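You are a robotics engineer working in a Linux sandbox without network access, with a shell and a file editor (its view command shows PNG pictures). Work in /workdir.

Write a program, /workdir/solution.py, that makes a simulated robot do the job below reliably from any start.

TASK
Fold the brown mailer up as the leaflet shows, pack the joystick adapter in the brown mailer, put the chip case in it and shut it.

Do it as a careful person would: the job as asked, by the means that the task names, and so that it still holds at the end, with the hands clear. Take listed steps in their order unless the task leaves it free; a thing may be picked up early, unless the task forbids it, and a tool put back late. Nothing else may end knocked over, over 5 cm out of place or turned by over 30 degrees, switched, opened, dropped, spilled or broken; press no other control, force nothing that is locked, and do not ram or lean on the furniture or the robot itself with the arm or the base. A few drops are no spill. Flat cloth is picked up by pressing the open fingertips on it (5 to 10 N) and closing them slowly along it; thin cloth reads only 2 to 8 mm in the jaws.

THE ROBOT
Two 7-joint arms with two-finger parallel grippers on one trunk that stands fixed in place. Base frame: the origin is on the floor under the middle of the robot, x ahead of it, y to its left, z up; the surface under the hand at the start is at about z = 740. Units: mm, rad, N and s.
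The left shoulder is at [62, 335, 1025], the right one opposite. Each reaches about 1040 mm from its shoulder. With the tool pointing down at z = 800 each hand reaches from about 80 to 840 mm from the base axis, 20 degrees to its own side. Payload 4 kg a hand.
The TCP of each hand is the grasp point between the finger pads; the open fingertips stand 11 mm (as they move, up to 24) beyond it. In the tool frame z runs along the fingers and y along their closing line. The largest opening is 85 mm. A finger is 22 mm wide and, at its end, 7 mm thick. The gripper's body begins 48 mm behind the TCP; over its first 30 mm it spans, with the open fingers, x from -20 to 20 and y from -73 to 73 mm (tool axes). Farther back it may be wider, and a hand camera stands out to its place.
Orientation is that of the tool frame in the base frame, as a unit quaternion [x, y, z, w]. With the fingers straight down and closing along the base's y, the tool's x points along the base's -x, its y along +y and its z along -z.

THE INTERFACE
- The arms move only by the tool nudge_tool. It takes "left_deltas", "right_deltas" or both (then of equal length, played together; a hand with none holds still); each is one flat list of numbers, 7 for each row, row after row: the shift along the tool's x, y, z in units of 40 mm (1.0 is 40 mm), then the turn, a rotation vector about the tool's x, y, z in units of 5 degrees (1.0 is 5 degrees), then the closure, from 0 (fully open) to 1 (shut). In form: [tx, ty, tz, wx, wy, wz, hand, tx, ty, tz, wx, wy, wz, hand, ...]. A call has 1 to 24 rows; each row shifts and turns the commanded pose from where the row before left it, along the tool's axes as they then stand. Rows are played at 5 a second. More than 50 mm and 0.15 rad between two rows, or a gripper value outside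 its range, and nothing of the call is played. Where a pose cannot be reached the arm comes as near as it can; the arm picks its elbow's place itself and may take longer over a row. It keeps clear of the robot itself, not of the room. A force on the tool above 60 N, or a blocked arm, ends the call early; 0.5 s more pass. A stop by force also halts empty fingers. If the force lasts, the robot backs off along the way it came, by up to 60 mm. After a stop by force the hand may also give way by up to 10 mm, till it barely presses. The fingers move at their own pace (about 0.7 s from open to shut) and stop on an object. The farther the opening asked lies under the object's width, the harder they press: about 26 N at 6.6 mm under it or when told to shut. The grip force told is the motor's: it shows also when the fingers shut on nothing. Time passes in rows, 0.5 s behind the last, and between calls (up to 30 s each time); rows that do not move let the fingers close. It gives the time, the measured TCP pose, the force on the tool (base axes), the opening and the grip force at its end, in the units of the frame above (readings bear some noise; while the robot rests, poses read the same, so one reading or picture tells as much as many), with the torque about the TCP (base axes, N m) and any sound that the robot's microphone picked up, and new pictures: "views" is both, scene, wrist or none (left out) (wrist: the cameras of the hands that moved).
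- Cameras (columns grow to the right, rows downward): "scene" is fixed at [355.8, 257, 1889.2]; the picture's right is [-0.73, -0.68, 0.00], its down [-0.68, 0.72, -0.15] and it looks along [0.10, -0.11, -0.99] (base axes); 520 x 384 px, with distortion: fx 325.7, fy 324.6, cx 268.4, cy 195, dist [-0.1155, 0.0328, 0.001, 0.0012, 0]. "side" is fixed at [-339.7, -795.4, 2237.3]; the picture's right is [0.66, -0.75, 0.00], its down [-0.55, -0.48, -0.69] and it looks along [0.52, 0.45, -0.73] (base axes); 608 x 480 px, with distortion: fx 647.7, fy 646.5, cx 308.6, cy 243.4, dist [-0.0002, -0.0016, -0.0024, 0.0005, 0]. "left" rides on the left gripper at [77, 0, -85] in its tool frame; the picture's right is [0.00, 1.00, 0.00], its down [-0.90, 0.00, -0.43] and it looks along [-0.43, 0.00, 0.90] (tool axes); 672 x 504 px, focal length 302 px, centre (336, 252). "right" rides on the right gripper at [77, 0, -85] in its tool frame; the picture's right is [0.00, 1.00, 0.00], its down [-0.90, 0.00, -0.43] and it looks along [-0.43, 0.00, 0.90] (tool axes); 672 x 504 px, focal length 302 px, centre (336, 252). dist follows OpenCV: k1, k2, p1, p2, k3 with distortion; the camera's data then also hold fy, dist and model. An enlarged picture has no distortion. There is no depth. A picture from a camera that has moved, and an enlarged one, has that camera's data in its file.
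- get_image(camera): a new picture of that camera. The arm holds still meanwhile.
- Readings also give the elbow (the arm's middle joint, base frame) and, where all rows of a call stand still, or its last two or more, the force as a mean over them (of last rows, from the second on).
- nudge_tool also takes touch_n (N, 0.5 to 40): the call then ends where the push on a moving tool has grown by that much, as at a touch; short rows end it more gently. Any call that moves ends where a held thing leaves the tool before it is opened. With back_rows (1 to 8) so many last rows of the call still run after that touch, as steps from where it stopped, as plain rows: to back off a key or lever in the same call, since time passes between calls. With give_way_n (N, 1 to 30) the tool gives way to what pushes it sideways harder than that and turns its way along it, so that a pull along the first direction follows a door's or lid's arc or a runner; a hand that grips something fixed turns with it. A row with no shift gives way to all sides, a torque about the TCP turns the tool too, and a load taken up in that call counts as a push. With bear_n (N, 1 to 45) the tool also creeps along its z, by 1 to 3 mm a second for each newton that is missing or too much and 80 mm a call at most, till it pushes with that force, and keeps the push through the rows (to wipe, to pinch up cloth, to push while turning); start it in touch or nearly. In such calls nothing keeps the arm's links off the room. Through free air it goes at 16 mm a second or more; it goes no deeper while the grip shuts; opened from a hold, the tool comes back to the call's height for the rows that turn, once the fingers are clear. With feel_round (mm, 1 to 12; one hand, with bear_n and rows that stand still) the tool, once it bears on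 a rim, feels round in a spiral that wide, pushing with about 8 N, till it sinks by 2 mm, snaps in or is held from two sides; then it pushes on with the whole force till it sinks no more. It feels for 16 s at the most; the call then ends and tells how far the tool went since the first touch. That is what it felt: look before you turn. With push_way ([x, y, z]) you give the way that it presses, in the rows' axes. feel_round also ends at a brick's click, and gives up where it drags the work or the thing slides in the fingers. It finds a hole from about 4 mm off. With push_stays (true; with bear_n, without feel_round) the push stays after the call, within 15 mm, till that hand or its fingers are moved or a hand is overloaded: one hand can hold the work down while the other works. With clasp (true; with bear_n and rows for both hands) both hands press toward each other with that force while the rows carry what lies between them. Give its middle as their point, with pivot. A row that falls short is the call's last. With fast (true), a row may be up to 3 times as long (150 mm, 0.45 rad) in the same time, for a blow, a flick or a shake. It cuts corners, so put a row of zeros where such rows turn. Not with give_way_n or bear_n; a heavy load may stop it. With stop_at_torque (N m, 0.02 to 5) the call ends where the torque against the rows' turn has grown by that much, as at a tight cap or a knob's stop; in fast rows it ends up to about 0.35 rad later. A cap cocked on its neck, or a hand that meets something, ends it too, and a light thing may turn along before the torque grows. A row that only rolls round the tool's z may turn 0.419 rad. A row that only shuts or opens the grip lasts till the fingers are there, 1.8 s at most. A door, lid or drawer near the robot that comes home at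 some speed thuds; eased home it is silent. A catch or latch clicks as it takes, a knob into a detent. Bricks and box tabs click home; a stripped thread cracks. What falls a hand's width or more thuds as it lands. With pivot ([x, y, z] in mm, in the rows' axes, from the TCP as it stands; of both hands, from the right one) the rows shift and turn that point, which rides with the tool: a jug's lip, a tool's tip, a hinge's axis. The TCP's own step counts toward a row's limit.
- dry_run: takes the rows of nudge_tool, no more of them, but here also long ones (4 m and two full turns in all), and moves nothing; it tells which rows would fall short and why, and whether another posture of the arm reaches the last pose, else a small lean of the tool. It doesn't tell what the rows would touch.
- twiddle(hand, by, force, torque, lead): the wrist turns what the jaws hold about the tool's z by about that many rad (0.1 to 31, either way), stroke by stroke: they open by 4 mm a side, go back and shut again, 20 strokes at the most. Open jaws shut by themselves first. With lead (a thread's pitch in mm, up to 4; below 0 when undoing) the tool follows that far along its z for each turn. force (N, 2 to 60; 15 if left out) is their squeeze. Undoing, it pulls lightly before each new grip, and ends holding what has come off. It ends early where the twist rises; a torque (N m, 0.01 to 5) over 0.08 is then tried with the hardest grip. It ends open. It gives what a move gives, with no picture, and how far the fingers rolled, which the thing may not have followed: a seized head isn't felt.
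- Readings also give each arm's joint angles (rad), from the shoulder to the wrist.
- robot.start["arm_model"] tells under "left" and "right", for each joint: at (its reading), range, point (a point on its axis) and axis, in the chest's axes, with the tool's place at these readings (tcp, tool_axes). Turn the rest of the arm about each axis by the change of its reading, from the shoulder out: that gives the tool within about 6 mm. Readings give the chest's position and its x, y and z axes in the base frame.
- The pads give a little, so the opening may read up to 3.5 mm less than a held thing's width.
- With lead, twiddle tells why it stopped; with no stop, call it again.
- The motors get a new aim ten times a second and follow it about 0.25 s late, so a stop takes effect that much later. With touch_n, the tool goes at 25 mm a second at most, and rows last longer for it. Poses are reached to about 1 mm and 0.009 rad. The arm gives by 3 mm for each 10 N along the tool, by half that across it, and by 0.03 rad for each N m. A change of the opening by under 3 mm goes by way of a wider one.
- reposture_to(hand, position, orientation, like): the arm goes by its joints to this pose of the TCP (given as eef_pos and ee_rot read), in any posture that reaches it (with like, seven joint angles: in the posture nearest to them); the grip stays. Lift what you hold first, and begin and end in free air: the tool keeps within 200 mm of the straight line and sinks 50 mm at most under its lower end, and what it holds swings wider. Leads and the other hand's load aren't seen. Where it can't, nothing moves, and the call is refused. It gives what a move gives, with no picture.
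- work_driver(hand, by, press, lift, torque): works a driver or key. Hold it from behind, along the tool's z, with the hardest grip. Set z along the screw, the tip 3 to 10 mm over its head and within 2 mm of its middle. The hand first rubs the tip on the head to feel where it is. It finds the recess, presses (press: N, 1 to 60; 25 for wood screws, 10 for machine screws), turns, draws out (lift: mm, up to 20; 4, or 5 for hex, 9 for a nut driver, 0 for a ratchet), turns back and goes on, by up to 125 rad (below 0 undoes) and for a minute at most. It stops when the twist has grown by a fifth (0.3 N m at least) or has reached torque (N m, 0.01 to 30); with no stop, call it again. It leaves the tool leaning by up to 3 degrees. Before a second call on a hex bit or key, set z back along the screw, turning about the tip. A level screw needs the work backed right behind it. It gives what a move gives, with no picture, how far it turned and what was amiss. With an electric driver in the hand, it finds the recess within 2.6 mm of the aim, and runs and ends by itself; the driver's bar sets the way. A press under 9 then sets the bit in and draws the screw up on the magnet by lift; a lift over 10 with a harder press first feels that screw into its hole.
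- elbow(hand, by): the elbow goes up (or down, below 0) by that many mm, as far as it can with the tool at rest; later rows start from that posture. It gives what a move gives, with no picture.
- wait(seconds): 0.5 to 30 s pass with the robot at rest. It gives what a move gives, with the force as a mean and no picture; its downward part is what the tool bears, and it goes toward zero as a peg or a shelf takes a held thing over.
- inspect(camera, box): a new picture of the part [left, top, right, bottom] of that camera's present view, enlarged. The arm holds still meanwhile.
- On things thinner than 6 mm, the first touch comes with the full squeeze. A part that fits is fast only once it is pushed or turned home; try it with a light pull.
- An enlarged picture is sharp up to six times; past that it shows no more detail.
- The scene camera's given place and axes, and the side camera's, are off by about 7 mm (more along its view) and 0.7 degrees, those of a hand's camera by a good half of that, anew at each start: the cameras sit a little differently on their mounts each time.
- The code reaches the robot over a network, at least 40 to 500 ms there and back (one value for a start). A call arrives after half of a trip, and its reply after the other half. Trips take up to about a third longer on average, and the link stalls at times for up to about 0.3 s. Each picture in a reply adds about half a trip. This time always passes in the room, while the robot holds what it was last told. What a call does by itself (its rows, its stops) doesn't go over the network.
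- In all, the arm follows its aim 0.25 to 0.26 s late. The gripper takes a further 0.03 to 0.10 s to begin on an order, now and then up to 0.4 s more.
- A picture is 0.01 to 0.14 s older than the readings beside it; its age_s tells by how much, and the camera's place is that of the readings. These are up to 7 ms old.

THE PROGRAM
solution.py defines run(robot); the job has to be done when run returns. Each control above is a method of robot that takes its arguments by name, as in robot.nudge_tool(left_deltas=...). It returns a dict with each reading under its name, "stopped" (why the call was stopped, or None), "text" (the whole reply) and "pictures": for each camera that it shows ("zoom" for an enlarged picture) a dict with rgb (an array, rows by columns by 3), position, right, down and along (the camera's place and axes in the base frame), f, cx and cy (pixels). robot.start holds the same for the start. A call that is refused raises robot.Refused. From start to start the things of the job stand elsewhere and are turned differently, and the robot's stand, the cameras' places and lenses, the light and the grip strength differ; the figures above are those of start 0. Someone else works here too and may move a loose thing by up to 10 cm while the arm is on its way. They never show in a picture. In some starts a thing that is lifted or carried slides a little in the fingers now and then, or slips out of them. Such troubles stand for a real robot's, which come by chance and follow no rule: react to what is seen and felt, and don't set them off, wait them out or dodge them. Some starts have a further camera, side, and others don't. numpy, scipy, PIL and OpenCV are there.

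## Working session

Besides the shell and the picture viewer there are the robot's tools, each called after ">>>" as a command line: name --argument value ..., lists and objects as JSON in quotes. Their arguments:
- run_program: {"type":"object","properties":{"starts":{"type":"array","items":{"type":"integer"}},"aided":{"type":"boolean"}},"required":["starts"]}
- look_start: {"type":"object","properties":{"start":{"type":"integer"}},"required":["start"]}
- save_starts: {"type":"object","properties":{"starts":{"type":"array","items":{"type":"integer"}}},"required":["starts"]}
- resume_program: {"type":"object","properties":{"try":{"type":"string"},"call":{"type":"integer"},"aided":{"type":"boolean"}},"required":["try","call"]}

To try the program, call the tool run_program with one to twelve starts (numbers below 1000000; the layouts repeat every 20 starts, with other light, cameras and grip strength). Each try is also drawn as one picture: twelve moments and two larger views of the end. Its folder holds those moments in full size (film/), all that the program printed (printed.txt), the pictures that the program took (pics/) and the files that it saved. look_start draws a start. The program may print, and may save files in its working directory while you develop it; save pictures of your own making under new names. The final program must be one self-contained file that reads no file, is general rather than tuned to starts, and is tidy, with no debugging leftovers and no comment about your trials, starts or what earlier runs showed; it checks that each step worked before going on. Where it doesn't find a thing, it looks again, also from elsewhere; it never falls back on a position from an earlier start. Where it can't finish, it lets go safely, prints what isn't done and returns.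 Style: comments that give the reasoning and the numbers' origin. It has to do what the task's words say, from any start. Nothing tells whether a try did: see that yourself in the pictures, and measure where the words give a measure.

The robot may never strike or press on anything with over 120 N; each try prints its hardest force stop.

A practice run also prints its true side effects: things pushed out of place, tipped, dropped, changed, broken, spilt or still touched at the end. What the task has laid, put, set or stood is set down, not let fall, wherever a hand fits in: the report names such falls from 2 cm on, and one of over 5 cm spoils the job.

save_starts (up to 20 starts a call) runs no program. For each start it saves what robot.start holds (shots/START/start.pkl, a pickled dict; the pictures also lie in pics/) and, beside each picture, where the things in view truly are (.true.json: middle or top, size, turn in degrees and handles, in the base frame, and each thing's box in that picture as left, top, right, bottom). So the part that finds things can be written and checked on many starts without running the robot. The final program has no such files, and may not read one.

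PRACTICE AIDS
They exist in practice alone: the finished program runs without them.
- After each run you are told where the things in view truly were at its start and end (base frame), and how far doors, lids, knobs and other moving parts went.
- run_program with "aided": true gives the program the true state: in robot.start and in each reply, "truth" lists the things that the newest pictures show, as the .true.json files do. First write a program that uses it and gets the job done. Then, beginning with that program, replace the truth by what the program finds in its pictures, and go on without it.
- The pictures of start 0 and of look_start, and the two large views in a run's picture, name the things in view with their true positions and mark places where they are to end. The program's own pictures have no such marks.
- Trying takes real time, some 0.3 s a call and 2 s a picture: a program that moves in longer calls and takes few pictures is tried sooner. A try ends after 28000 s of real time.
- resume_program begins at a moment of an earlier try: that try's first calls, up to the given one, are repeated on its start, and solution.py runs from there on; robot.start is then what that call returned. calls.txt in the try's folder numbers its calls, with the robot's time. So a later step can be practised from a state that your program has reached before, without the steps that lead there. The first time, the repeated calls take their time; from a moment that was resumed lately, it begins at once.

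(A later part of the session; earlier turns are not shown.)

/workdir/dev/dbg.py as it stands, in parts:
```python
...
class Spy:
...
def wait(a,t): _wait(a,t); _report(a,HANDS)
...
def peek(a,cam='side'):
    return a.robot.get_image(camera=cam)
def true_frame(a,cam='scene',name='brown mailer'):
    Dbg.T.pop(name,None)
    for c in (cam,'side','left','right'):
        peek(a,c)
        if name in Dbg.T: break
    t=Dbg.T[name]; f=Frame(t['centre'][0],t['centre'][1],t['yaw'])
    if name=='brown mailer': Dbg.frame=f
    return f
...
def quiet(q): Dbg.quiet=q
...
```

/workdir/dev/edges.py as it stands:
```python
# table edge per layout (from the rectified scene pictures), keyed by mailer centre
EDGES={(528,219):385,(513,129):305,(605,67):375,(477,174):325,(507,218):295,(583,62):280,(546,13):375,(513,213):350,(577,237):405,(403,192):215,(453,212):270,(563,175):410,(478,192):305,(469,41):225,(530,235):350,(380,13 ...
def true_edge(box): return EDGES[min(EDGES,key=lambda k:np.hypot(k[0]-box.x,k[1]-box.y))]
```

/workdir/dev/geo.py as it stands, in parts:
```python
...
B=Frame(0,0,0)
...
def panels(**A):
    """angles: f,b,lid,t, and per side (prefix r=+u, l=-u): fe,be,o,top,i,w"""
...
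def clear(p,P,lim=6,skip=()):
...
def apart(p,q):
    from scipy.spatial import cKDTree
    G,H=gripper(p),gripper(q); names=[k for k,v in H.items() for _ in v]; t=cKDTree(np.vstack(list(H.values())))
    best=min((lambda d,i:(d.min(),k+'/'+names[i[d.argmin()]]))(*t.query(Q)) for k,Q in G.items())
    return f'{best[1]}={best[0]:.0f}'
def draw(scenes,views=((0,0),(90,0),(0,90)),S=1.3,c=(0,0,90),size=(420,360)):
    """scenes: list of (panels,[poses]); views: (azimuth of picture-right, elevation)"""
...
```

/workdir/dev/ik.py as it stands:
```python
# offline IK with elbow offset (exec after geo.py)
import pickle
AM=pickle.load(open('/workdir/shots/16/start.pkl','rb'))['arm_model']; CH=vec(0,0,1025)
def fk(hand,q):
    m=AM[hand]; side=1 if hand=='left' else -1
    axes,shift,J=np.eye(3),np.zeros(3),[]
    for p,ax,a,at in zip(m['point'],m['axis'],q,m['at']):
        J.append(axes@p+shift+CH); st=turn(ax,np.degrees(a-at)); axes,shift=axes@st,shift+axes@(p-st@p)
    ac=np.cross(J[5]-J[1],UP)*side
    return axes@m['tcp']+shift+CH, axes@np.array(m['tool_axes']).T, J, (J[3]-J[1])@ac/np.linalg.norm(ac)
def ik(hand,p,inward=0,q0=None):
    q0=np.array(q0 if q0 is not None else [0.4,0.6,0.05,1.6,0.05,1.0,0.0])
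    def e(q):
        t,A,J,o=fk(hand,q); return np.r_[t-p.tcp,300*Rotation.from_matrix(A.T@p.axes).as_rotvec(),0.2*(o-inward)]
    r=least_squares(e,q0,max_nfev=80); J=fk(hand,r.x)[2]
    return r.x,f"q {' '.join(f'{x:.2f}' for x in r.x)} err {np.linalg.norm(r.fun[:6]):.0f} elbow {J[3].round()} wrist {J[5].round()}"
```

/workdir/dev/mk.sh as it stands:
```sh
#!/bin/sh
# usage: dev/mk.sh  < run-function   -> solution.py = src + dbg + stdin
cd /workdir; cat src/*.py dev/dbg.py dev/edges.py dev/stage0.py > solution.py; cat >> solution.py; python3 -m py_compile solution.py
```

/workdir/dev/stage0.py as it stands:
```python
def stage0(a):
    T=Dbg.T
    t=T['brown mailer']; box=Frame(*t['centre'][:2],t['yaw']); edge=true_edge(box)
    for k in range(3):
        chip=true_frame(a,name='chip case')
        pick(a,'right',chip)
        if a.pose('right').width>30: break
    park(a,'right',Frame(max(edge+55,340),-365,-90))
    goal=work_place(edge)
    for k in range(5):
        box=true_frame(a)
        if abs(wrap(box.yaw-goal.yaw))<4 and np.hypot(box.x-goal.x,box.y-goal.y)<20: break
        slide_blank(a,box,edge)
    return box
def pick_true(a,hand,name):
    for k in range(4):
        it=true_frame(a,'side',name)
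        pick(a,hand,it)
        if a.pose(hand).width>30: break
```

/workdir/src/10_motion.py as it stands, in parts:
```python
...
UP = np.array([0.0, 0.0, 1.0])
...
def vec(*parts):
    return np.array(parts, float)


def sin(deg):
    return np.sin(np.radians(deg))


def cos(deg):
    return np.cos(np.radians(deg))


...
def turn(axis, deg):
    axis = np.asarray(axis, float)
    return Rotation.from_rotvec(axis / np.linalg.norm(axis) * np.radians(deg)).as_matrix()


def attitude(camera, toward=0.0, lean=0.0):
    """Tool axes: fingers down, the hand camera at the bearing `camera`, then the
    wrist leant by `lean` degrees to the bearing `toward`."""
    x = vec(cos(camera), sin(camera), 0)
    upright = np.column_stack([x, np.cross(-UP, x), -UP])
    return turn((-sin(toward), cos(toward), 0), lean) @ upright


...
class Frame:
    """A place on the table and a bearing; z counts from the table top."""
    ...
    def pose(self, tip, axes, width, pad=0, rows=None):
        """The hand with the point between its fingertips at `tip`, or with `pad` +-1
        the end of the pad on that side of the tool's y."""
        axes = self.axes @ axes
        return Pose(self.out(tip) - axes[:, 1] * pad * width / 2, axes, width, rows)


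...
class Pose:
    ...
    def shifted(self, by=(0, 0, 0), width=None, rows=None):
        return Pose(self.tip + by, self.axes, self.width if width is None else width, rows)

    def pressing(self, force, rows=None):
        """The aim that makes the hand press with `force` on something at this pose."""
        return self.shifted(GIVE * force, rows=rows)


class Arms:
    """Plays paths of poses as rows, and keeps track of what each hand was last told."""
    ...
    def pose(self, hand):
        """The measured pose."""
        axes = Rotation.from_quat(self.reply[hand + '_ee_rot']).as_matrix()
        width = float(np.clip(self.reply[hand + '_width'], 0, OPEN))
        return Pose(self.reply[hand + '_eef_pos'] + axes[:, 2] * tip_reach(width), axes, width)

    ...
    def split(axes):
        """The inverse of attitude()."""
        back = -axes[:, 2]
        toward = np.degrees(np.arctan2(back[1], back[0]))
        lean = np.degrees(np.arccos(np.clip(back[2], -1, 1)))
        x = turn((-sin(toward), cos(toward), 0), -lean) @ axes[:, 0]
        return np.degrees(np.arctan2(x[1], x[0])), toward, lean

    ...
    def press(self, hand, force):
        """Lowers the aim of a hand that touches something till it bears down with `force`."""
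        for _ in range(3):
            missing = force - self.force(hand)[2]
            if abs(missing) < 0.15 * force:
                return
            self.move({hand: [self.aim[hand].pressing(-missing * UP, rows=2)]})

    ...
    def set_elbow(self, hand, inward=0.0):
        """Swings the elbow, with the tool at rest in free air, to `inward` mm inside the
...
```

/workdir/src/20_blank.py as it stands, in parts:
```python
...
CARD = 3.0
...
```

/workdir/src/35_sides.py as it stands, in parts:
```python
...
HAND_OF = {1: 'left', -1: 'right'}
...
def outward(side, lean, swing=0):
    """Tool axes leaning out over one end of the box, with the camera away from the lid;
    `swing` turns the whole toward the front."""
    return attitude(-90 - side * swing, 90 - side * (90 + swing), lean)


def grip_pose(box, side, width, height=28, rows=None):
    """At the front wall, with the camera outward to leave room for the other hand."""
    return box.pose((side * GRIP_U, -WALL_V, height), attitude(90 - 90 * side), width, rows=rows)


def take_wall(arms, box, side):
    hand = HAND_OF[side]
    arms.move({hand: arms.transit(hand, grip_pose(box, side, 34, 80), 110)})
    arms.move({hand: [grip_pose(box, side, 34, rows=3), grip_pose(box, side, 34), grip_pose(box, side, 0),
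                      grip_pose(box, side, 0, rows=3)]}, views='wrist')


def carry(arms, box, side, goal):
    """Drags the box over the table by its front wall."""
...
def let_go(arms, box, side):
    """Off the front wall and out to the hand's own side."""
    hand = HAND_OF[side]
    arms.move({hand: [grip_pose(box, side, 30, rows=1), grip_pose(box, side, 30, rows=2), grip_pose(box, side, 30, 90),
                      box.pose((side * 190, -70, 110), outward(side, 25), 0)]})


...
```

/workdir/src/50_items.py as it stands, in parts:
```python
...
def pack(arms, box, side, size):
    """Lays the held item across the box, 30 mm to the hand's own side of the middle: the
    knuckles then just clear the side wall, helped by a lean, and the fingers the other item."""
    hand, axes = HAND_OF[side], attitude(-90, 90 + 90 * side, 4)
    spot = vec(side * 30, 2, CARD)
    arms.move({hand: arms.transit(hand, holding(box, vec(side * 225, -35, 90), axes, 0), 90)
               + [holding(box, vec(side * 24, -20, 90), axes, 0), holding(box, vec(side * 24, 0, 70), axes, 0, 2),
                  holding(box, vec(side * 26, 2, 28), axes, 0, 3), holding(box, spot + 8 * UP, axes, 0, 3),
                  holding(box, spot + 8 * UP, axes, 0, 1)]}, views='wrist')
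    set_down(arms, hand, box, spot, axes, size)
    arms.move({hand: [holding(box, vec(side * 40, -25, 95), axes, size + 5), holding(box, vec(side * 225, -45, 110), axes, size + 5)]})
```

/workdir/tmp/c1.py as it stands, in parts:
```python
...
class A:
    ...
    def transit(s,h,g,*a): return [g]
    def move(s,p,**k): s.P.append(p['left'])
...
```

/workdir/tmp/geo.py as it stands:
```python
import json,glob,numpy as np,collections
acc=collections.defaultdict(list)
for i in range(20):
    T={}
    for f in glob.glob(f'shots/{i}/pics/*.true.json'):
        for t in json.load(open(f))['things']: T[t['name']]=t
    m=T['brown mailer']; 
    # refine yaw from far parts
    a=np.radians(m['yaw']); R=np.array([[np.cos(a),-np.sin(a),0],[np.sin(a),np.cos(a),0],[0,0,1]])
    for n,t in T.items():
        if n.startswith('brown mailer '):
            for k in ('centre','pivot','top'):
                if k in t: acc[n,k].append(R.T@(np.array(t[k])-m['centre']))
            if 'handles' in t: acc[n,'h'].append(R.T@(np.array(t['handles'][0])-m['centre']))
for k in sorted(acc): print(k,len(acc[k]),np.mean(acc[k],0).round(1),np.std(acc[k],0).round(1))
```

```bash
cd /workdir && cat > src/60_lid.py <<'E'


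# ---------------------------------------------------------------- the lid
LID = 109.5
LID_HINGE = vec(0, 59.0, 62.5)     # on top of the back wall, which leans out by 2 or 3 degrees
WING_U = 82.0
ALONG = vec(1, 0, 0)


def lid_point(elevation, across, reach, inside=0.0):
    """A point `reach` up the lid and `inside` off its inner face; shut, its elevation is 0."""
    return LID_HINGE + vec(across, 0, 0) + turn(ALONG, -elevation) @ vec(0, -reach, -inside)


def crease_tuck(arms, box, fold=110):
    """Pinches the tuck flap from its end and rolls it about its hinge. It is left to spring
    back to about 55 degrees, as its spring against the front wall holds the lid shut."""
    hand, upright = 'left', 96

    def at(angle, width, across=64, rows=None):
        roll = turn(ALONG, angle - (upright - 90))
        return box.pose(lid_point(upright, across, LID) + roll @ vec(0, 0, 26), roll @ attitude(0, 0, 90), width, rows=rows)

    arms.move({hand: arms.transit(hand, at(6, 60, 175), 150)})
    arms.set_elbow(hand, 60)
    arms.move({hand: [at(6, 60, 90), at(6, 60, rows=2), at(6, 0, rows=1), at(6, 0, rows=3)]}, views='wrist')
    arms.move({hand: [at(a, 0) for a in np.linspace(6, fold, 14)] + [at(fold, 0, rows=2)]}, views='wrist')
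    arms.move({hand: [at(a, 0) for a in np.linspace(fold, 55, 8)] + [at(55, 30, rows=1), at(55, 30, rows=2), at(55, 30, 175)]}, views='wrist')


def wing_pose(box, side, angle, out=0, upright=96, height=42, radius=38):
    """The shut tips behind a wing, low down, where the push does not bend the lid back."""
    late = np.interp(angle, (60, 140), (0, 1))
    axes = outward(side, 45 + 10 * late, 12 * late)
    tilt = turn(ALONG, 90 - upright)
    along, normal = tilt @ vec(side * cos(angle), -sin(angle), 0), tilt @ vec(side * sin(angle), cos(angle), 0)
    tips = 11 * abs(normal @ axes[:, 0]) + 5 * abs(normal @ axes[:, 1])
    return box.pose(lid_point(upright, side * WING_U, height) + along * radius + normal * (CARD / 2 + tips + out), axes, 0)


def crease_wing(arms, box, side, fold=172):
    hand = HAND_OF[side]
    start = wing_pose(box, side, -10, 20)
    path = [wing_pose(box, side, a) for a in list(range(-10, fold - 10, 12)) + [fold - 5, fold]]
    arms.move({hand: arms.transit(hand, start.shifted(box.axes @ vec(side * 55, 0, 20)), 120)})
    arms.move({hand: [start] + path[:9]}, views='wrist')
    arms.move({hand: path[9:] + [path[-1].shifted(rows=4)]}, views='wrist')
    arms.move({hand: path[-3:8:-2] + [wing_pose(box, side, 85, 10), wing_pose(box, side, 85, 75).shifted(20 * UP)]}, views='wrist')
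E
cat > tmp/t1.py <<'E'
exec(open('dev/geo.py').read()); exec(open('dev/ik.py').read())
base=dict(f=90,b=87.6,lid=-3.6,fe=90,be=90,o=90,top=82,i=98)
hold=grip_pose(B,-1,3)
box=Frame(480,-130,90); q=None
for h,r in((42,38),(50,40),(55,42)):
  print(h,r)
  for a in(-10,30,60,90,120,140,160,172,180):
    p=wing_pose(B,1,a,height=h,radius=r)
    q,s=ik('left',wing_pose(box,1,a,height=h,radius=r),60,q)
    print(a,p.tip-B.origin,clear(p,panels(t=55,rw=a,**base),6),apart(p,hold),s[:40])
E
python3 tmp/t1.py
```

```text
42 38
-10 [117.2  82.2 102.3] pad+:rw=-1 pad-:rw=-1 back+:rw=-1 back-:rw=2 knuck+:rw=4 pad+/bbox=151 q 0.57 0.62 0.36 2.17 -1.54 0.95 1.05 er
30 [121.4  55.7 105.1] pad+:rw=-1 back+:rw=1 pad-:rw=2 pad+/bbox=136 q 0.53 0.64 0.36 2.09 -1.47 0.97 0.98 er
60 [109.8  35.7 107.2] pad+:rw=-1 back+:rw=-1 pad-:rw=3 back+/bbox=115 q 0.54 0.66 0.35 2.02 -1.45 0.97 0.92 er
90 [ 87.6  25.6 108.2] pad+:rw=-1 back+:rw=-1 pad-:rw=4 pad+/bbox=91 q 0.51 0.73 0.34 1.92 -1.43 1.06 0.93 er
120 [ 70.   26.7 108.1] pad+:rw=-1 back+:rw=0 pad-:rw=3 pad+/bbox=78 q 0.50 0.80 0.32 1.85 -1.43 1.16 0.97 er
140 [ 59.4  31.4 107.6] pad+:rw=-1 pad-:rw=2 back+:rw=2 pad+/bbox=75 q 0.50 0.84 0.32 1.81 -1.43 1.21 0.99 er
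160 [ 50.4  39.4 106.8] pad+:rw=-1 pad-:rw=1 back+:rw=3 knuck+:t=4 pad+/bbox=76 q 0.52 0.83 0.31 1.83 -1.45 1.20 1.00 er
172 [ 46.1  46.  106.1] knuck+:t=-1 pad+:rw=-0 pad-:rw=1 back+:rw=4 pad+:lid=5 ilink+:rw=5 pad-:lid=5 pad+/knuck+=77 q 0.53 0.83 0.31 1.84 -1.46 1.19 1.01 er
180 [ 44.   51.1 105.6] knuck+:t=-1 pad+:rw=-0 pad+:lid=-0 pad-:rw=0 pad-:lid=0 ilink+:rw=1 ilink+:lid=1 ilink-:rw=1 ilink-:lid=1 back+:rw=4 back+:lid=4 back-:rw=5 back-:lid=5 pad+/knuck+=77 q 0.54 0.82 0.31 1.86 -1.47 1.19 1.02 er
50 40
-10 [119.2  83.4 110.2] pad+:rw=-1 pad-:rw=-1 back+:rw=-1 back-:rw=1 pad+/bbox=152 q 0.57 0.60 0.37 2.18 -1.51 0.95 1.02 er
30 [123.2  55.6 113.1] pad+:rw=-1 back+:rw=1 pad-:rw=2 pad+/bbox=136 q 0.53 0.62 0.37 2.09 -1.45 0.97 0.96 er
60 [110.8  34.9 115.3] pad+:rw=-1 back+:rw=-1 pad-:rw=3 pad+/bbox=114 q 0.54 0.65 0.36 2.01 -1.43 0.98 0.89 er
90 [ 87.6  24.4 116.4] pad+:rw=-1 back+:rw=-1 pad-:rw=3 pad+/bbox=89 q 0.52 0.72 0.34 1.91 -1.42 1.07 0.91 er
120 [ 69.   25.8 116.3] pad+:rw=-1 back+:rw=0 pad-:rw=3 pad+/bbox=75 q 0.50 0.78 0.33 1.84 -1.42 1.16 0.94 er
140 [ 57.9  30.9 115.7] pad+:rw=-1 pad-:rw=2 back+:rw=2 pad+/bbox=72 q 0.50 0.82 0.32 1.80 -1.42 1.22 0.97 er
160 [ 48.5  39.5 114.8] pad+:rw=-1 knuck+:t=0 pad-:rw=1 back+:rw=3 pad+/bbox=74 q 0.53 0.82 0.32 1.82 -1.44 1.20 0.98 er
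172 [ 44.1  46.5 114.1] knuck+:t=-1 pad+:rw=-0 pad-:rw=1 back+:rw=4 ilink+:rw=5 pad+:lid=5 pad-:lid=6 pad+/knuck+=76 q 0.54 0.81 0.32 1.84 -1.46 1.19 0.99 er
180 [ 42.   51.9 113.5] knuck+:t=-1 pad+:rw=-0 pad+:lid=-0 pad-:rw=0 pad-:lid=0 ilink+:rw=1 ilink+:lid=1 ilink-:rw=1 ilink-:lid=1 palm:t=3 back+:rw=4 back+:lid=4 back-:rw=5 back-:lid=5 pad+/knuck+=76 q 0.55 0.81 0.32 1.86 -1.47 1.19 1.00 er
55 42
-10 [121.2  84.3 115.1] pad+:rw=-1 pad-:rw=-1 back+:rw=-1 back-:rw=2 pad+/bbox=153 q 0.57 0.59 0.38 2.18 -1.50 0.96 1.01 er
30 [124.9  55.1 118.2] pad+:rw=-1 back+:rw=1 pad-:rw=2 pad+/bbox=137 q 0.53 0.61 0.37 2.09 -1.43 0.98 0.94 er
60 [111.8  33.7 120.5] pad+:rw=-1 back+:rw=-1 pad-:rw=3 pad+/bbox=114 q 0.54 0.64 0.36 2.01 -1.41 0.98 0.87 er
90 [ 87.6  23.  121.6] pad+:rw=-1 back+:rw=-1 pad-:rw=4 pad+/bbox=88 q 0.52 0.71 0.34 1.90 -1.41 1.07 0.89 er
120 [ 68.   24.6 121.4] pad+:rw=-1 back+:rw=0 pad-:rw=3 pad+/bbox=73 q 0.51 0.77 0.33 1.83 -1.41 1.16 0.93 er
140 [ 56.4  30.2 120.8] pad+:rw=-1 pad-:rw=2 back+:rw=2 pad+/bbox=69 q 0.51 0.81 0.32 1.80 -1.41 1.22 0.96 er
160 [ 46.6  39.4 119.9] knuck+:t=-1 pad+:rw=-1 pad-:rw=1 back+:rw=3 pad+/bbox=72 q 0.53 0.81 0.32 1.82 -1.44 1.20 0.96 er
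172 [ 42.1  46.8 119.1] knuck+:t=-1 pad+:rw=-0 pad-:rw=1 palm:t=3 back+:rw=4 ilink+:rw=5 pad+:lid=6 pad-:lid=6 pad+/knuck+=74 q 0.55 0.80 0.32 1.84 -1.45 1.19 0.98 er
180 [ 40.   52.5 118.5] knuck+:t=-1 pad+:rw=-0 pad+:lid=-0 pad-:rw=0 pad-:lid=0 palm:t=1 ilink+:rw=1 ilink+:lid=1 ilink-:rw=1 ilink-:lid=1 back+:rw=4 back+:lid=4 back-:rw=5 back-:lid=5 pad+/knuck+=75 q 0.56 0.80 0.32 1.86 -1.46 1.19 0.99 er
```

```bash
cd /workdir && sed -i 's/axes = outward(side, 45 + 10 \* late, 12 \* late)\n    tilt/X/' src/60_lid.py && python3 - <<'E'
p='/workdir/src/60_lid.py'; s=open(p).read()
s=s.replace("axes = outward(side, 45 + 10 * late, 12 * late)","axes = outward(side, 62, 12 * late)")
open(p,'w').write(s)
E
python3 tmp/t1.py | head -10
sh dev/mk.sh <<'E'
def run(robot):
    a=Arms(Spy(robot)); a.aim['right'].width=0
    box=true_frame(a,'side')
    crease_tuck(a,box)
    peek(a)
    crease_wing(a,box,1)
    peek(a)
E
tail -3 runs/041_start16/calls.txt
```

```text
42 38
-10 [117.3  82.  102.3] pad-:rw=-1 pad+:rw=-1 back+:rw=-1 back-:rw=3 pad+/bbox=152 q 0.35 0.84 0.29 2.22 -1.68 1.28 1.43 er
30 [121.2  55.3 105.1] pad+:rw=-1 pad-:rw=2 back+:rw=2 pad+/bbox=137 q 0.33 0.84 0.29 2.14 -1.64 1.28 1.35 er
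60 [109.   35.3 107.2] pad+:rw=-1 back+:rw=1 pad-:rw=2 pad+/bbox=116 q 0.35 0.85 0.29 2.07 -1.64 1.27 1.28 er
90 [ 86.7  25.6 108.2] pad+:rw=-1 back+:rw=0 pad-:rw=3 pad+/bbox=91 q 0.39 0.87 0.29 1.95 -1.58 1.28 1.19 er
120 [ 69.4  27.  108.1] pad+:rw=-1 back+:rw=2 pad-:rw=2 pad+/bbox=78 q 0.42 0.90 0.30 1.86 -1.53 1.31 1.13 er
140 [ 59.1  31.7 107.6] pad+:rw=-1 pad-:rw=2 back+:rw=3 pad+/bbox=75 q 0.44 0.91 0.30 1.81 -1.50 1.32 1.10 er
160 [ 50.3  39.6 106.8] pad+:rw=-0 pad-:rw=1 back+:rw=4 pad+/bbox=77 q 0.46 0.91 0.30 1.83 -1.52 1.31 1.11 er
172 [ 46.1  46.2 106.1] pad+:rw=-0 pad-:rw=0 back+:rw=4 pad+:lid=5 pad-:lid=5 ilink+:rw=6 back-:rw=6 pad+/knuck+=78 q 0.48 0.90 0.30 1.85 -1.53 1.30 1.12 er
180 [ 44.   51.2 105.5] pad+:rw=0 pad+:lid=0 pad-:rw=0 pad-:lid=0 ilink+:rw=1 ilink+:lid=1 ilink-:rw=2 ilink-:lid=2 back+:rw=5 back+:lid=5 back-:rw=5 back-:lid=5 knuck+:t=6 pad+/knuck+=78 q 0.48 0.90 0.29 1.86 -1.54 1.30 1.14 er
128 350.9 s get_image
129 354.3 s nudge_tool
130 358.0 s nudge_tool
```

>>> resume_program --try "041_start16" --call 130 --aided true

```text
start 16: the program ran to its end; ended at 386 s after 12 calls; force stops 0; side effects: mailer front is still touched; picture: runs/042_start16/film.png
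truly, at the start (base frame, mm): brown mailer middle [478.0, 65.0, 741.0], turned -79.0 degrees; joystick adapter middle [417.0, 369.0, 748.0], turned 88.0 degrees; brown mailer inside top [482.0, 66.0, 743.0], turned -79.0 degrees; chip case middle [435.0, -211.0, 748.0], turned 39.0 degrees; brown mailer right wall top middle [508.0, -90.0, 741.0], turned to 0.0 degrees (shut 90.0, open 0.0); brown mailer right inner wall middle [514.0, -123.0, 741.0], turned to 0.0 degrees (shut 90.0, open 0.0); brown mailer right outer wall middle [501.0, -57.0, 741.0], turned to -0.0 degrees (shut 90.0, open 0.0); brown mailer right back ear middle [584.0, -32.0, 741.0], turned to 0.0 degrees (shut 90.0, open 0.0); brown mailer left inner wall middle [442.0, 253.0, 741.0], turned to 0.0 degrees (shut 90.0, open 0.0); brown mailer right front ear middle [415.0, -64.0, 741.0], turned to -0.0 degrees (shut 90.0, open 0.0); brown mailer left back ear middle [540.0, 194.0, 741.0], turned to 0.0 degrees (shut 90.0, open 0.0); brown mailer left wall top middle [448.0, 220.0, 741.0], turned to 0.0 degrees (shut 90.0, open 0.0); brown mailer left lid wing middle [628.0, 200.0, 741.0], turned to 0.0 degrees (shut 90.0, open 0.0); brown mailer left outer wall middle [455.0, 187.0, 741.0], turned to -0.0 degrees (shut 90.0, open 0.0); brown mailer right lid wing middle [668.0, -5.0, 741.0], turned to 0.0 degrees (shut 90.0, open 0.0); brown mailer back wall middle [564.0, 81.0, 741.0], turned to -0.0 degrees (shut 90.0, open 0.0)
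truly, at the end (base frame, mm): brown mailer middle [482.0, -133.0, 742.0], turned 90.0 degrees; joystick adapter middle [479.0, -104.0, 752.0], turned 90.0 degrees; brown mailer inside top [478.0, -133.0, 743.0], turned 90.0 degrees; chip case middle [480.0, -162.0, 751.0], turned 90.0 degrees; brown mailer front wall middle [538.0, -133.0, 772.0], turned to 90.0 degrees (shut 90.0, open 0.0); brown mailer left front ear middle [513.0, -223.0, 771.0], turned to 89.5 degrees (shut 90.0, open 0.0); brown mailer left inner wall middle [482.0, -219.0, 774.0], turned to 96.3 degrees (shut 90.0, open 0.0); brown mailer left wall top middle [482.0, -223.0, 803.0], turned to 83.0 degrees (shut 90.0, open 0.0); brown mailer left outer wall middle [482.0, -226.0, 772.0], turned to 89.6 degrees (shut 90.0, open 0.0); brown mailer left back ear middle [451.0, -223.0, 770.0], turned to 89.5 degrees (shut 90.0, open 0.0); brown mailer right lid wing middle [439.0, -50.0, 861.0], turned to 86.7 degrees (shut 90.0, open 0.0); brown mailer back wall middle [426.0, -133.0, 772.0], turned to 91.2 degrees (shut 90.0, open 0.0); brown mailer right wall top middle [481.0, -43.0, 803.0], turned to 81.6 degrees (shut 90.0, open 0.0); brown mailer right front ear middle [513.0, -43.0, 771.0], turned to 89.5 degrees (shut 90.0, open 0.0); brown mailer right outer wall middle [481.0, -39.0, 772.0], turned to 89.6 degrees (shut 90.0, open 0.0); brown mailer lid middle [418.0, -133.0, 857.0], turned to -10.2 degrees (shut 90.0, open 0.0)
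truly, parts that move: brown mailer right wall top turns from 90 (shut) to 0 (open) degrees: 0 at the start, 0 to 81.6 on the way, 81.6 at the end; brown mailer right inner wall turns from 90 (shut) to 0 (open) degrees: 0 at the start, 0 to 97.7 on the way, 97.6 at the end; brown mailer right outer wall turns from 90 (shut) to 0 (open) degrees: -0 at the start, -0 to 89.6 on the way, 89.6 at the end; brown mailer right back ear turns from 90 (shut) to 0 (open) degrees: 0 at the start, 0 to 89.5 on the way, 89.5 at the end; brown mailer left inner wall turns from 90 (shut) to 0 (open) degrees: 0 at the start, 0 to 96.4 on the way, 96.3 at the end; brown mailer right front ear turns from 90 (shut) to 0 (open) degrees: -0 at the start, -0 to 89.5 on the way, 89.5 at the end; brown mailer left back ear turns from 90 (shut) to 0 (open) degrees: 0 at the start, 0 to 89.5 on the way, 89.5 at the end; brown mailer left wall top turns from 90 (shut) to 0 (open) degrees: 0 at the start, 0 to 83 on the way, 83 at the end
#1 pic    T  M[ 481. -133.    2.] y90.0 t0 bw=87 fw=90 l=-5 lW=1 lbe=90 lfe=90 liw=96 low=90 lwt=83 rfe=90 riw=98 rwt=82
#2 361s l [175.1  70.3 197.3] d[ 0.1 -0.1 -0.1] e0 F[0.4 0.6 0.8] w60.7 ey378   
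#4 365s l [ 64.3  70.8 199. ] d[0.3 0.4 1.6] e0 F[-0.6  0.4  1.7] w2.9 ey248   
    T  M[0. 0. 2.] y0.0 t0 bw=87 fw=90 l=-3 lfe=90 liw=96 low=90 lwt=83 rfe=90 riw=98 rwt=82 tf=6
#5 369s l [ 64.3  43.6 165. ] d[ 0.3 -1.6 -0.2] e0 F[-0.  -0.8  4. ] w2.9 ey282   
    T  M[0. 0. 2.] y0.0 t0 bw=87 fw=90 l=-2 lfe=90 liw=96 low=90 lwt=83 rW=-4 rbe=90 riw=98 rwt=82 tf=109
#6 373s l [174.3  50.3 188.5] d[-0.7 -0.5  0.1] e0 F[0.6 0.  0.1] w30.1 ey335   
    T  M[0. 0. 2.] y0.0 t0 bw=87 fw=90 l=-3 lW=1 lfe=90 liw=96 low=90 lwt=83 rW=-1 rfe=90 riw=98 rwt=82
#7 pic    T  M[0. 0. 2.] y0.0 t0 bw=87 fw=90 l=-3 lW=1 lfe=90 liw=96 low=90 lwt=83 rW=-1 rfe=90 riw=98 rwt=82
#8 377s l [169.  101.4 119.6] d[ 0.2 -0.2 -0.7] e0 F[-0.6  0.6  0.8] w0.0 ey286   
#9 380s l [ 90.2  26.5 107.4] d[ 0.2  0.4 -0.8] e0 F[ 1.8  1.1 -0.3] w0.0 ey238   
    T  M[-1. -1.  3.] y0.0 t1 fw=91 l=4 lbe=90 lfe=90 liw=96 low=90 lwt=83 rW=80 rfe=90 riw=98 row=90 rwt=82
#10 383s l [ 46.5  45.4 106.8] d[ 0.5 -0.8  0.7] e0 F[ 0.8 -0.9  0.1] w0.0 ey214   
    T  M[-1. -0.  2.] y1.0 t0 fw=90 l=-17 lbe=90 lfe=90 liw=96 low=90 lwt=83 rW=162 riw=98 row=90 rwt=82 tf=57
#11 385s l [164.3  31.8 127.1] d[-1.2 -0.9 -0.4] e0 F[-0.   0.8  1. ] w0.0 ey284   
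    T  M[0. 0. 2.] y0.0 t0 bw=91 fw=90 l=-10 lbe=90 lfe=90 liw=96 low=90 lwt=83 rW=87 rfe=90 row=90 rwt=82
#12 pic    T  M[ 0. -1.  2.] y0.0 t0 bw=91 fw=90 l=-10 lbe=90 lfe=90 liw=96 low=90 lwt=83 rW=87 rfe=90 row=90 rwt=82
```

```bash
cd /workdir
cat >> src/60_lid.py <<'E'


def steady_pose(box, side, up=0):
    """The open fingertips on top of a side wall, outside the way of the lid and its wing."""
    bearing = 90 - 90 * side
    return box.pose((side * 97, 0, 63.5 + up), attitude(bearing, bearing, 30), 50)


def straddle(box, side, elevation, tuck, width=None, lean=None, back=35, rows=None):
    """Jaws astride the lid's ridge: one pad's end on the lid, the other on the tuck flap."""
    on_lid = lid_point(elevation, side * 20, LID - back, -CARD / 2)
    on_tuck = lid_point(elevation, side * 20, LID) + turn(ALONG, tuck - elevation) @ vec(0, -30, CARD / 2)
    span = on_lid - on_tuck
    lean = np.degrees(np.arctan2(-span[2], span[1])) if lean is None else lean
    axes = attitude(90 - 90 * side, 90, lean)
    return box.pose(on_lid, axes, np.linalg.norm(span) if width is None else width, np.sign(axes[1, 1]), rows)
E
cat > tmp/t1.py <<'E'
exec(open('dev/geo.py').read()); exec(open('dev/ik.py').read())
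base=dict(f=90,b=87.6,fe=90,be=90,o=90,top=82,i=98,w=90)
side=-1
hold=steady_pose(B,-side)
box=Frame(480,-10,90); q=None
print(ik('left',steady_pose(box,1),60)[1])
S=[]
for e,t,w,l in [(105,57,85,28),(94,57,85,28),(80,57,85,28),(65,57,85,28),(52,57,85,28),(52,57,None,None),(45,70,None,None),(38,88,None,None),(33,103,None,None),(29,112,None,None),(22,110,None,None),(22,99,85,-20),(10,93,85,-20),(0,90,85,-20)]:
    p=straddle(B,side,e,t,w,l); P=panels(t=t,lid=92.4-e,**base)
    q,s=ik('right',straddle(box,side,e,t,w,l),60,q)
    print(e,t,p.tip-B.origin,round(p.width),np.round(Arms.split(p.axes)),clear(p,P,6),'|',clear(hold,P,6),apart(p,hold),s[:46])
    if e in(94,52,33,10) and (e!=52 or w is None): S.append((P,[p,hold]))
draw(S,views=((0,0),(90,0)),size=(500,330),c=(0,0,130),S=1.2)
E
python3 tmp/t1.py
```

```text
q 0.42 0.68 0.35 1.93 -1.11 0.85 -0.84 err 0 elbow [ 306.  226. 1350.] wrist [ 480.  252. 1090.]
105 57 [-20.   42.2 154. ] 85 [180.  90.  28.] pad+:lid=-0 palm:t=5 | pad+:rtop=1 pad-:rtop=1 pad+:ro=2 pad-:ro=2 pad+:ri=4 pad-:ri=4 pad+:rfe=6 pad-:rbe=6 bbox/bbox=104 q 1.28 0.43 0.49 2.02 0.40 0.45 -2.78 err 0 el
94 57 [-20.   28.2 156.7] 85 [180.  90.  28.] pad+:lid=-0 | pad+:rtop=1 pad-:rtop=1 pad+:ro=2 pad-:ro=2 pad+:ri=4 pad-:ri=4 pad+:rfe=6 pad-:rbe=6 bbox/bbox=100 q 1.25 0.44 0.48 1.99 0.37 0.45 -2.72 err 0 el
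80 57 [-20.   10.  156.1] 85 [180.  90.  28.] pad+:lid=-0 | pad+:rtop=1 pad-:rtop=1 pad+:ro=2 pad-:ro=2 pad+:ri=4 pad-:ri=4 pad+:rfe=6 pad-:rbe=6 bbox/bbox=95 q 1.20 0.46 0.47 1.95 0.34 0.45 -2.66 err 0 el
65 57 [-20.   -8.7 150.6] 85 [180.  90.  28.] pad+:lid=-0 pad-:t=4 | pad+:rtop=1 pad-:rtop=1 pad+:ro=2 pad-:ro=2 pad-:rw=4 pad+:ri=4 pad-:ri=4 pad+:rfe=6 pad-:rbe=6 bbox/bbox=87 q 1.14 0.49 0.45 1.92 0.31 0.44 -2.61 err 0 el
52 57 [-20.  -23.2 142.1] 85 [180.  90.  28.] pad+:lid=-0 | pad+:rtop=1 pad-:rtop=1 pad+:ro=2 pad-:ro=2 pad-:rw=4 pad+:ri=4 pad-:ri=4 pad+:rfe=6 pad-:rbe=6 bbox/bbox=80 q 1.10 0.52 0.43 1.89 0.30 0.42 -2.58 err 0 el
52 57 [-20.  -12.1 134.9] 59 [180.  90.  26.] pad+:lid=-0 pad-:t=0 | pad+:rtop=1 pad-:rtop=1 pad+:ro=2 pad-:ro=2 pad-:rw=4 pad+:ri=4 pad-:ri=4 pad+:rfe=6 pad-:rbe=6 bbox/bbox=84 q 1.11 0.51 0.44 1.89 0.22 0.45 -2.51 err 0 el
45 70 [-20.  -19.4 122.4] 55 [180.  90.  13.] pad+:lid=-0 pad-:t=0 | pad+:rtop=1 pad-:rtop=1 pad+:ro=2 pad-:ro=2 pad-:rw=4 pad+:ri=4 pad-:ri=4 pad+:rw=5 pad+:rfe=6 pad-:rbe=6 bbox/bbox=79 q 0.96 0.59 0.42 1.69 -0.14 0.73 -2.10 err 0 e
38 88 [-20.  -23.3 108.7] 49 [180. -90.   2.] pad+:lid=0 pad-:t=0 | pad+:rtop=1 pad-:rtop=1 pad+:ro=2 pad-:ro=2 pad+:rw=4 pad-:rw=4 pad+:ri=4 pad-:ri=4 pad+:rfe=6 pad-:rbe=6 bbox/bbox=77 q 0.81 0.73 0.40 1.41 -0.32 1.09 -1.91 err 0 e
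33 103 [-20.  -23.6  99.4] 43 [180. -90.  13.] pad+:lid=0 pad-:t=0 | pad+:rtop=1 pad-:rtop=1 pad+:ro=2 pad-:ro=2 pad+:rw=4 pad-:rw=4 pad+:ri=4 pad-:ri=4 pad+:rfe=6 pad-:rbe=6 bbox/bbox=75 q 0.72 0.88 0.41 1.18 -0.41 1.37 -1.85 err 0 e
29 112 [-20.  -23.7  93. ] 39 [180. -90.  21.] pad+:lid=0 pad-:t=0 | pad+:rtop=1 pad-:rtop=1 pad+:ro=2 pad-:ro=2 pad+:rw=4 pad-:rw=4 pad+:ri=4 pad-:ri=4 pad+:rfe=6 pad-:rbe=6 bbox/bbox=75 q 0.67 0.99 0.45 1.01 -0.49 1.57 -1.83 err 0 e
22 110 [-20.  -27.3  82.7] 40 [180. -90.  27.] pad+:lid=0 pad-:t=0 | pad+:rtop=1 pad-:rtop=1 pad+:ro=2 pad-:ro=2 pad+:rw=4 pad-:rw=4 pad+:ri=4 pad-:ri=4 pad+:rfe=6 pad-:rbe=6 pad-:lid=6 bbox/bbox=77 q 0.63 1.11 0.51 0.83 -0.58 1.75 -1.82 err 0 e
22 99 [-20.  -49.5  77.3] 85 [180. -90.  20.] pad+:lid=0 | pad+:rtop=1 pad-:rtop=1 pad+:ro=2 pad-:ro=2 pad+:rw=4 pad-:rw=4 pad+:ri=4 pad-:ri=4 pad+:rfe=6 pad-:rbe=6 pad-:lid=6 bbox/bbox=80 q 0.65 1.06 0.46 0.94 -0.51 1.56 -1.81 err 0 e
10 93 [-20.  -54.   62.4] 85 [180. -90.  20.] pad+:lid=0 | pad+:rtop=1 pad-:rtop=1 pad+:ro=2 pad-:ro=2 pad+:rw=4 pad-:rw=4 pad+:ri=4 pad-:ri=4 pad-:lid=5 pad+:rfe=6 pad-:rbe=6 bbox/bbox=85 q 0.65 1.09 0.46 0.93 -0.52 1.54 -1.81 err 0 e
0 90 [-20.  -55.4  49.5] 85 [180. -90.  20.] pad+:lid=0 | pad+:rtop=1 pad-:rtop=1 pad+:ro=2 pad-:ro=2 pad+:ri=4 pad-:ri=4 pad+:rfe=6 pad-:rbe=6 bbox/ilink+=82 q 0.64 1.11 0.45 0.93 -0.52 1.52 -1.81 err 0 e
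```

View /workdir/tmp/m.png

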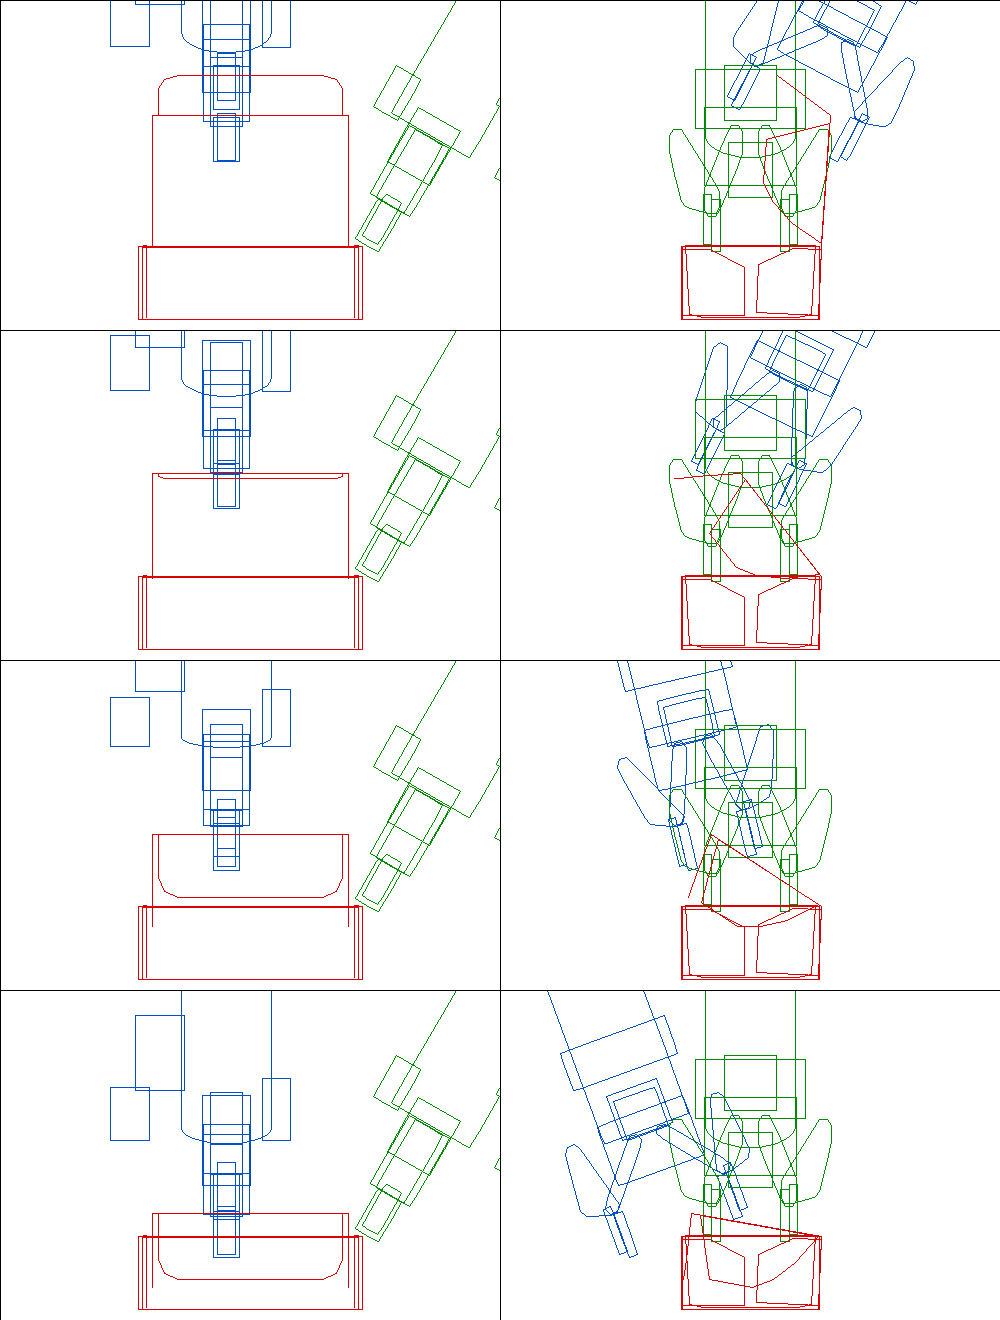

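```bash
cd /workdir && python3 - <<'E'
p='/workdir/src/60_lid.py'; s=open(p).read()
s=s.replace("side * 20","side * 30").replace("axes = attitude(90 - 90 * side, 90, lean)","axes = attitude(90 + 90 * side, 90, lean)")
s=s.replace("path[9:] + [path[-1].shifted(rows=4)]","path[9:] + [path[-1].shifted(rows=18)]")
s+='''

def shut_lid(arms, box, side):
    hand, holder = HAND_OF[side], HAND_OF[-side]

    def at(*where, **how):
        return straddle(box, side, *where, **how)

    arms.move({holder: arms.transit(holder, steady_pose(box, -side, 25).shifted(box.axes @ vec(-side * 25, 0, 0)), 90)
               + [steady_pose(box, -side, 8), steady_pose(box, -side).shifted(rows=2),
                  steady_pose(box, -side).pressing(-15 * UP, rows=3)]})
    arms.press(holder, 18)
    start = at(108, 57, 85, 22)
    arms.move({hand: arms.transit(hand, start.shifted(-75 * start.axes[:, 2]), 250)})
    arms.move({hand: [start] + [at(e, 57, 85, 22) for e in range(100, 53, -6)]}, step=15, views='wrist')
    arms.move({hand: [at(52, 57, rows=3), at(48, 64, rows=2), at(45, 70, rows=2)]}, views='wrist')
    arms.move({hand: [at(41, 80, rows=2), at(38, 88, rows=2)]}, views='wrist')
    arms.move({hand: [at(35, 97, rows=2), at(33, 103, rows=2)]}, views='wrist')
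    arms.move({hand: [at(29, 112, rows=3), at(22, 110, rows=3)]}, views='wrist')
    arms.move({hand: [at(20, 0, 85, -20, rows=4)] + [at(e, 0, 85, -20, rows=2) for e in (15, 10, 5, 0)]}, views='wrist')
    arms.press(hand, 8)
    peek(arms)
    arms.wait(12)
    arms.move({hand: [arms.aim[hand].shifted(60 * UP, rows=6)]}, views='wrist')
'''
open(p,'w').write(s)
E
sed -i 's/^draw.*//' tmp/t1.py; python3 tmp/t1.py | sed 's/|.*pad-:rbe=6//'
tail -3 runs/042_start16/calls.txt
sh dev/mk.sh <<'E'
def run(robot):
    a=Arms(Spy(robot)); a.aim['right'].width=0
    box=true_frame(a,'side'); quiet(True)
    let_go(a,box,-1)
    take_wall(a,box,1)
    box=carry(a,box,1,Frame(480,-10,90))
    a.set_elbow('right',30); quiet(False)
    crease_wing(a,box,-1)
    let_go(a,box,1)
    box=true_frame(a,'side')
    shut_lid(a,box,-1)
    a.move({'left':[a.aim['left'].shifted(60*UP+vec(0,40,0))]})
    peek(a); a.wait(10); peek(a)
E
```

```text
q 0.42 0.68 0.35 1.93 -1.11 0.85 -0.84 err 0 elbow [ 306.  226. 1350.] wrist [ 480.  252. 1090.]
105 57 [-30.   42.2 154. ] 85 [-0. 90. 28.] pad-:lid=-0 palm:t=5  cam/bbox=79 q 1.28 0.42 0.50 2.04 0.41 0.43 0.37 err 0 elb
94 57 [-30.   28.2 156.7] 85 [-0. 90. 28.] pad-:lid=-0  cam/bbox=73 q 1.24 0.43 0.49 2.01 0.38 0.43 0.43 err 0 elb
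80 57 [-30.   10.  156.1] 85 [-0. 90. 28.] pad-:lid=-0  cam/bbox=66 q 1.19 0.45 0.47 1.97 0.34 0.43 0.50 err 0 elb
65 57 [-30.   -8.7 150.6] 85 [-0. 90. 28.] pad-:lid=-0 pad+:t=4  cam/bbox=59 q 1.13 0.48 0.45 1.94 0.31 0.42 0.55 err 0 elb
52 57 [-30.  -23.2 142.1] 85 [-0. 90. 28.] pad-:lid=-0  cam/bbox=51 q 1.09 0.51 0.43 1.92 0.30 0.40 0.58 err 0 elb
52 57 [-30.  -12.1 134.9] 59 [-0. 90. 26.] pad-:lid=-0 pad+:t=0  cam/bbox=55 q 1.10 0.50 0.44 1.92 0.22 0.44 0.64 err 0 elb
45 70 [-30.  -19.4 122.4] 55 [-0. 90. 13.] pad-:lid=-0 pad+:t=0  cam/bbox=50 q 0.95 0.58 0.42 1.71 -0.15 0.71 1.06 err 0 el
38 88 [-30.  -23.3 108.7] 49 [ -0. -90.   2.] pad-:lid=0 pad+:t=0  cam/bbox=47 q 0.80 0.72 0.40 1.44 -0.32 1.08 1.25 err 0 el
33 103 [-30.  -23.6  99.4] 43 [ -0. -90.  13.] pad-:lid=0 pad+:t=0  cam/bbox=44 q 0.71 0.86 0.41 1.21 -0.41 1.36 1.31 err 0 el
29 112 [-30.  -23.7  93. ] 39 [ -0. -90.  21.] pad-:lid=0 pad+:t=0  cam/bbox=45 q 0.66 0.98 0.44 1.03 -0.48 1.56 1.33 err 0 el
22 110 [-30.  -27.3  82.7] 40 [ -0. -90.  27.] pad-:lid=0 pad+:t=0  pad-:lid=6 cam/bbox=51 q 0.62 1.10 0.49 0.86 -0.56 1.73 1.34 err 0 el
22 99 [-30.  -49.5  77.3] 85 [ -0. -90.  20.] pad-:lid=0  pad-:lid=6 cam/bbox=56 q 0.64 1.04 0.45 0.97 -0.50 1.54 1.34 err 0 el
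10 93 [-30.  -54.   62.4] 85 [ -0. -90.  20.] pad-:lid=0  cam/knuck+=59 q 0.63 1.07 0.45 0.96 -0.51 1.53 1.35 err 0 el
0 90 [-30.  -55.4  49.5] 85 [ -0. -90.  20.] pad-:lid=0  cam/knuck+=54 q 0.63 1.09 0.44 0.96 -0.51 1.51 1.35 err 0 el
140 383.3 s nudge_tool
141 385.3 s nudge_tool
142 385.5 s get_image
```

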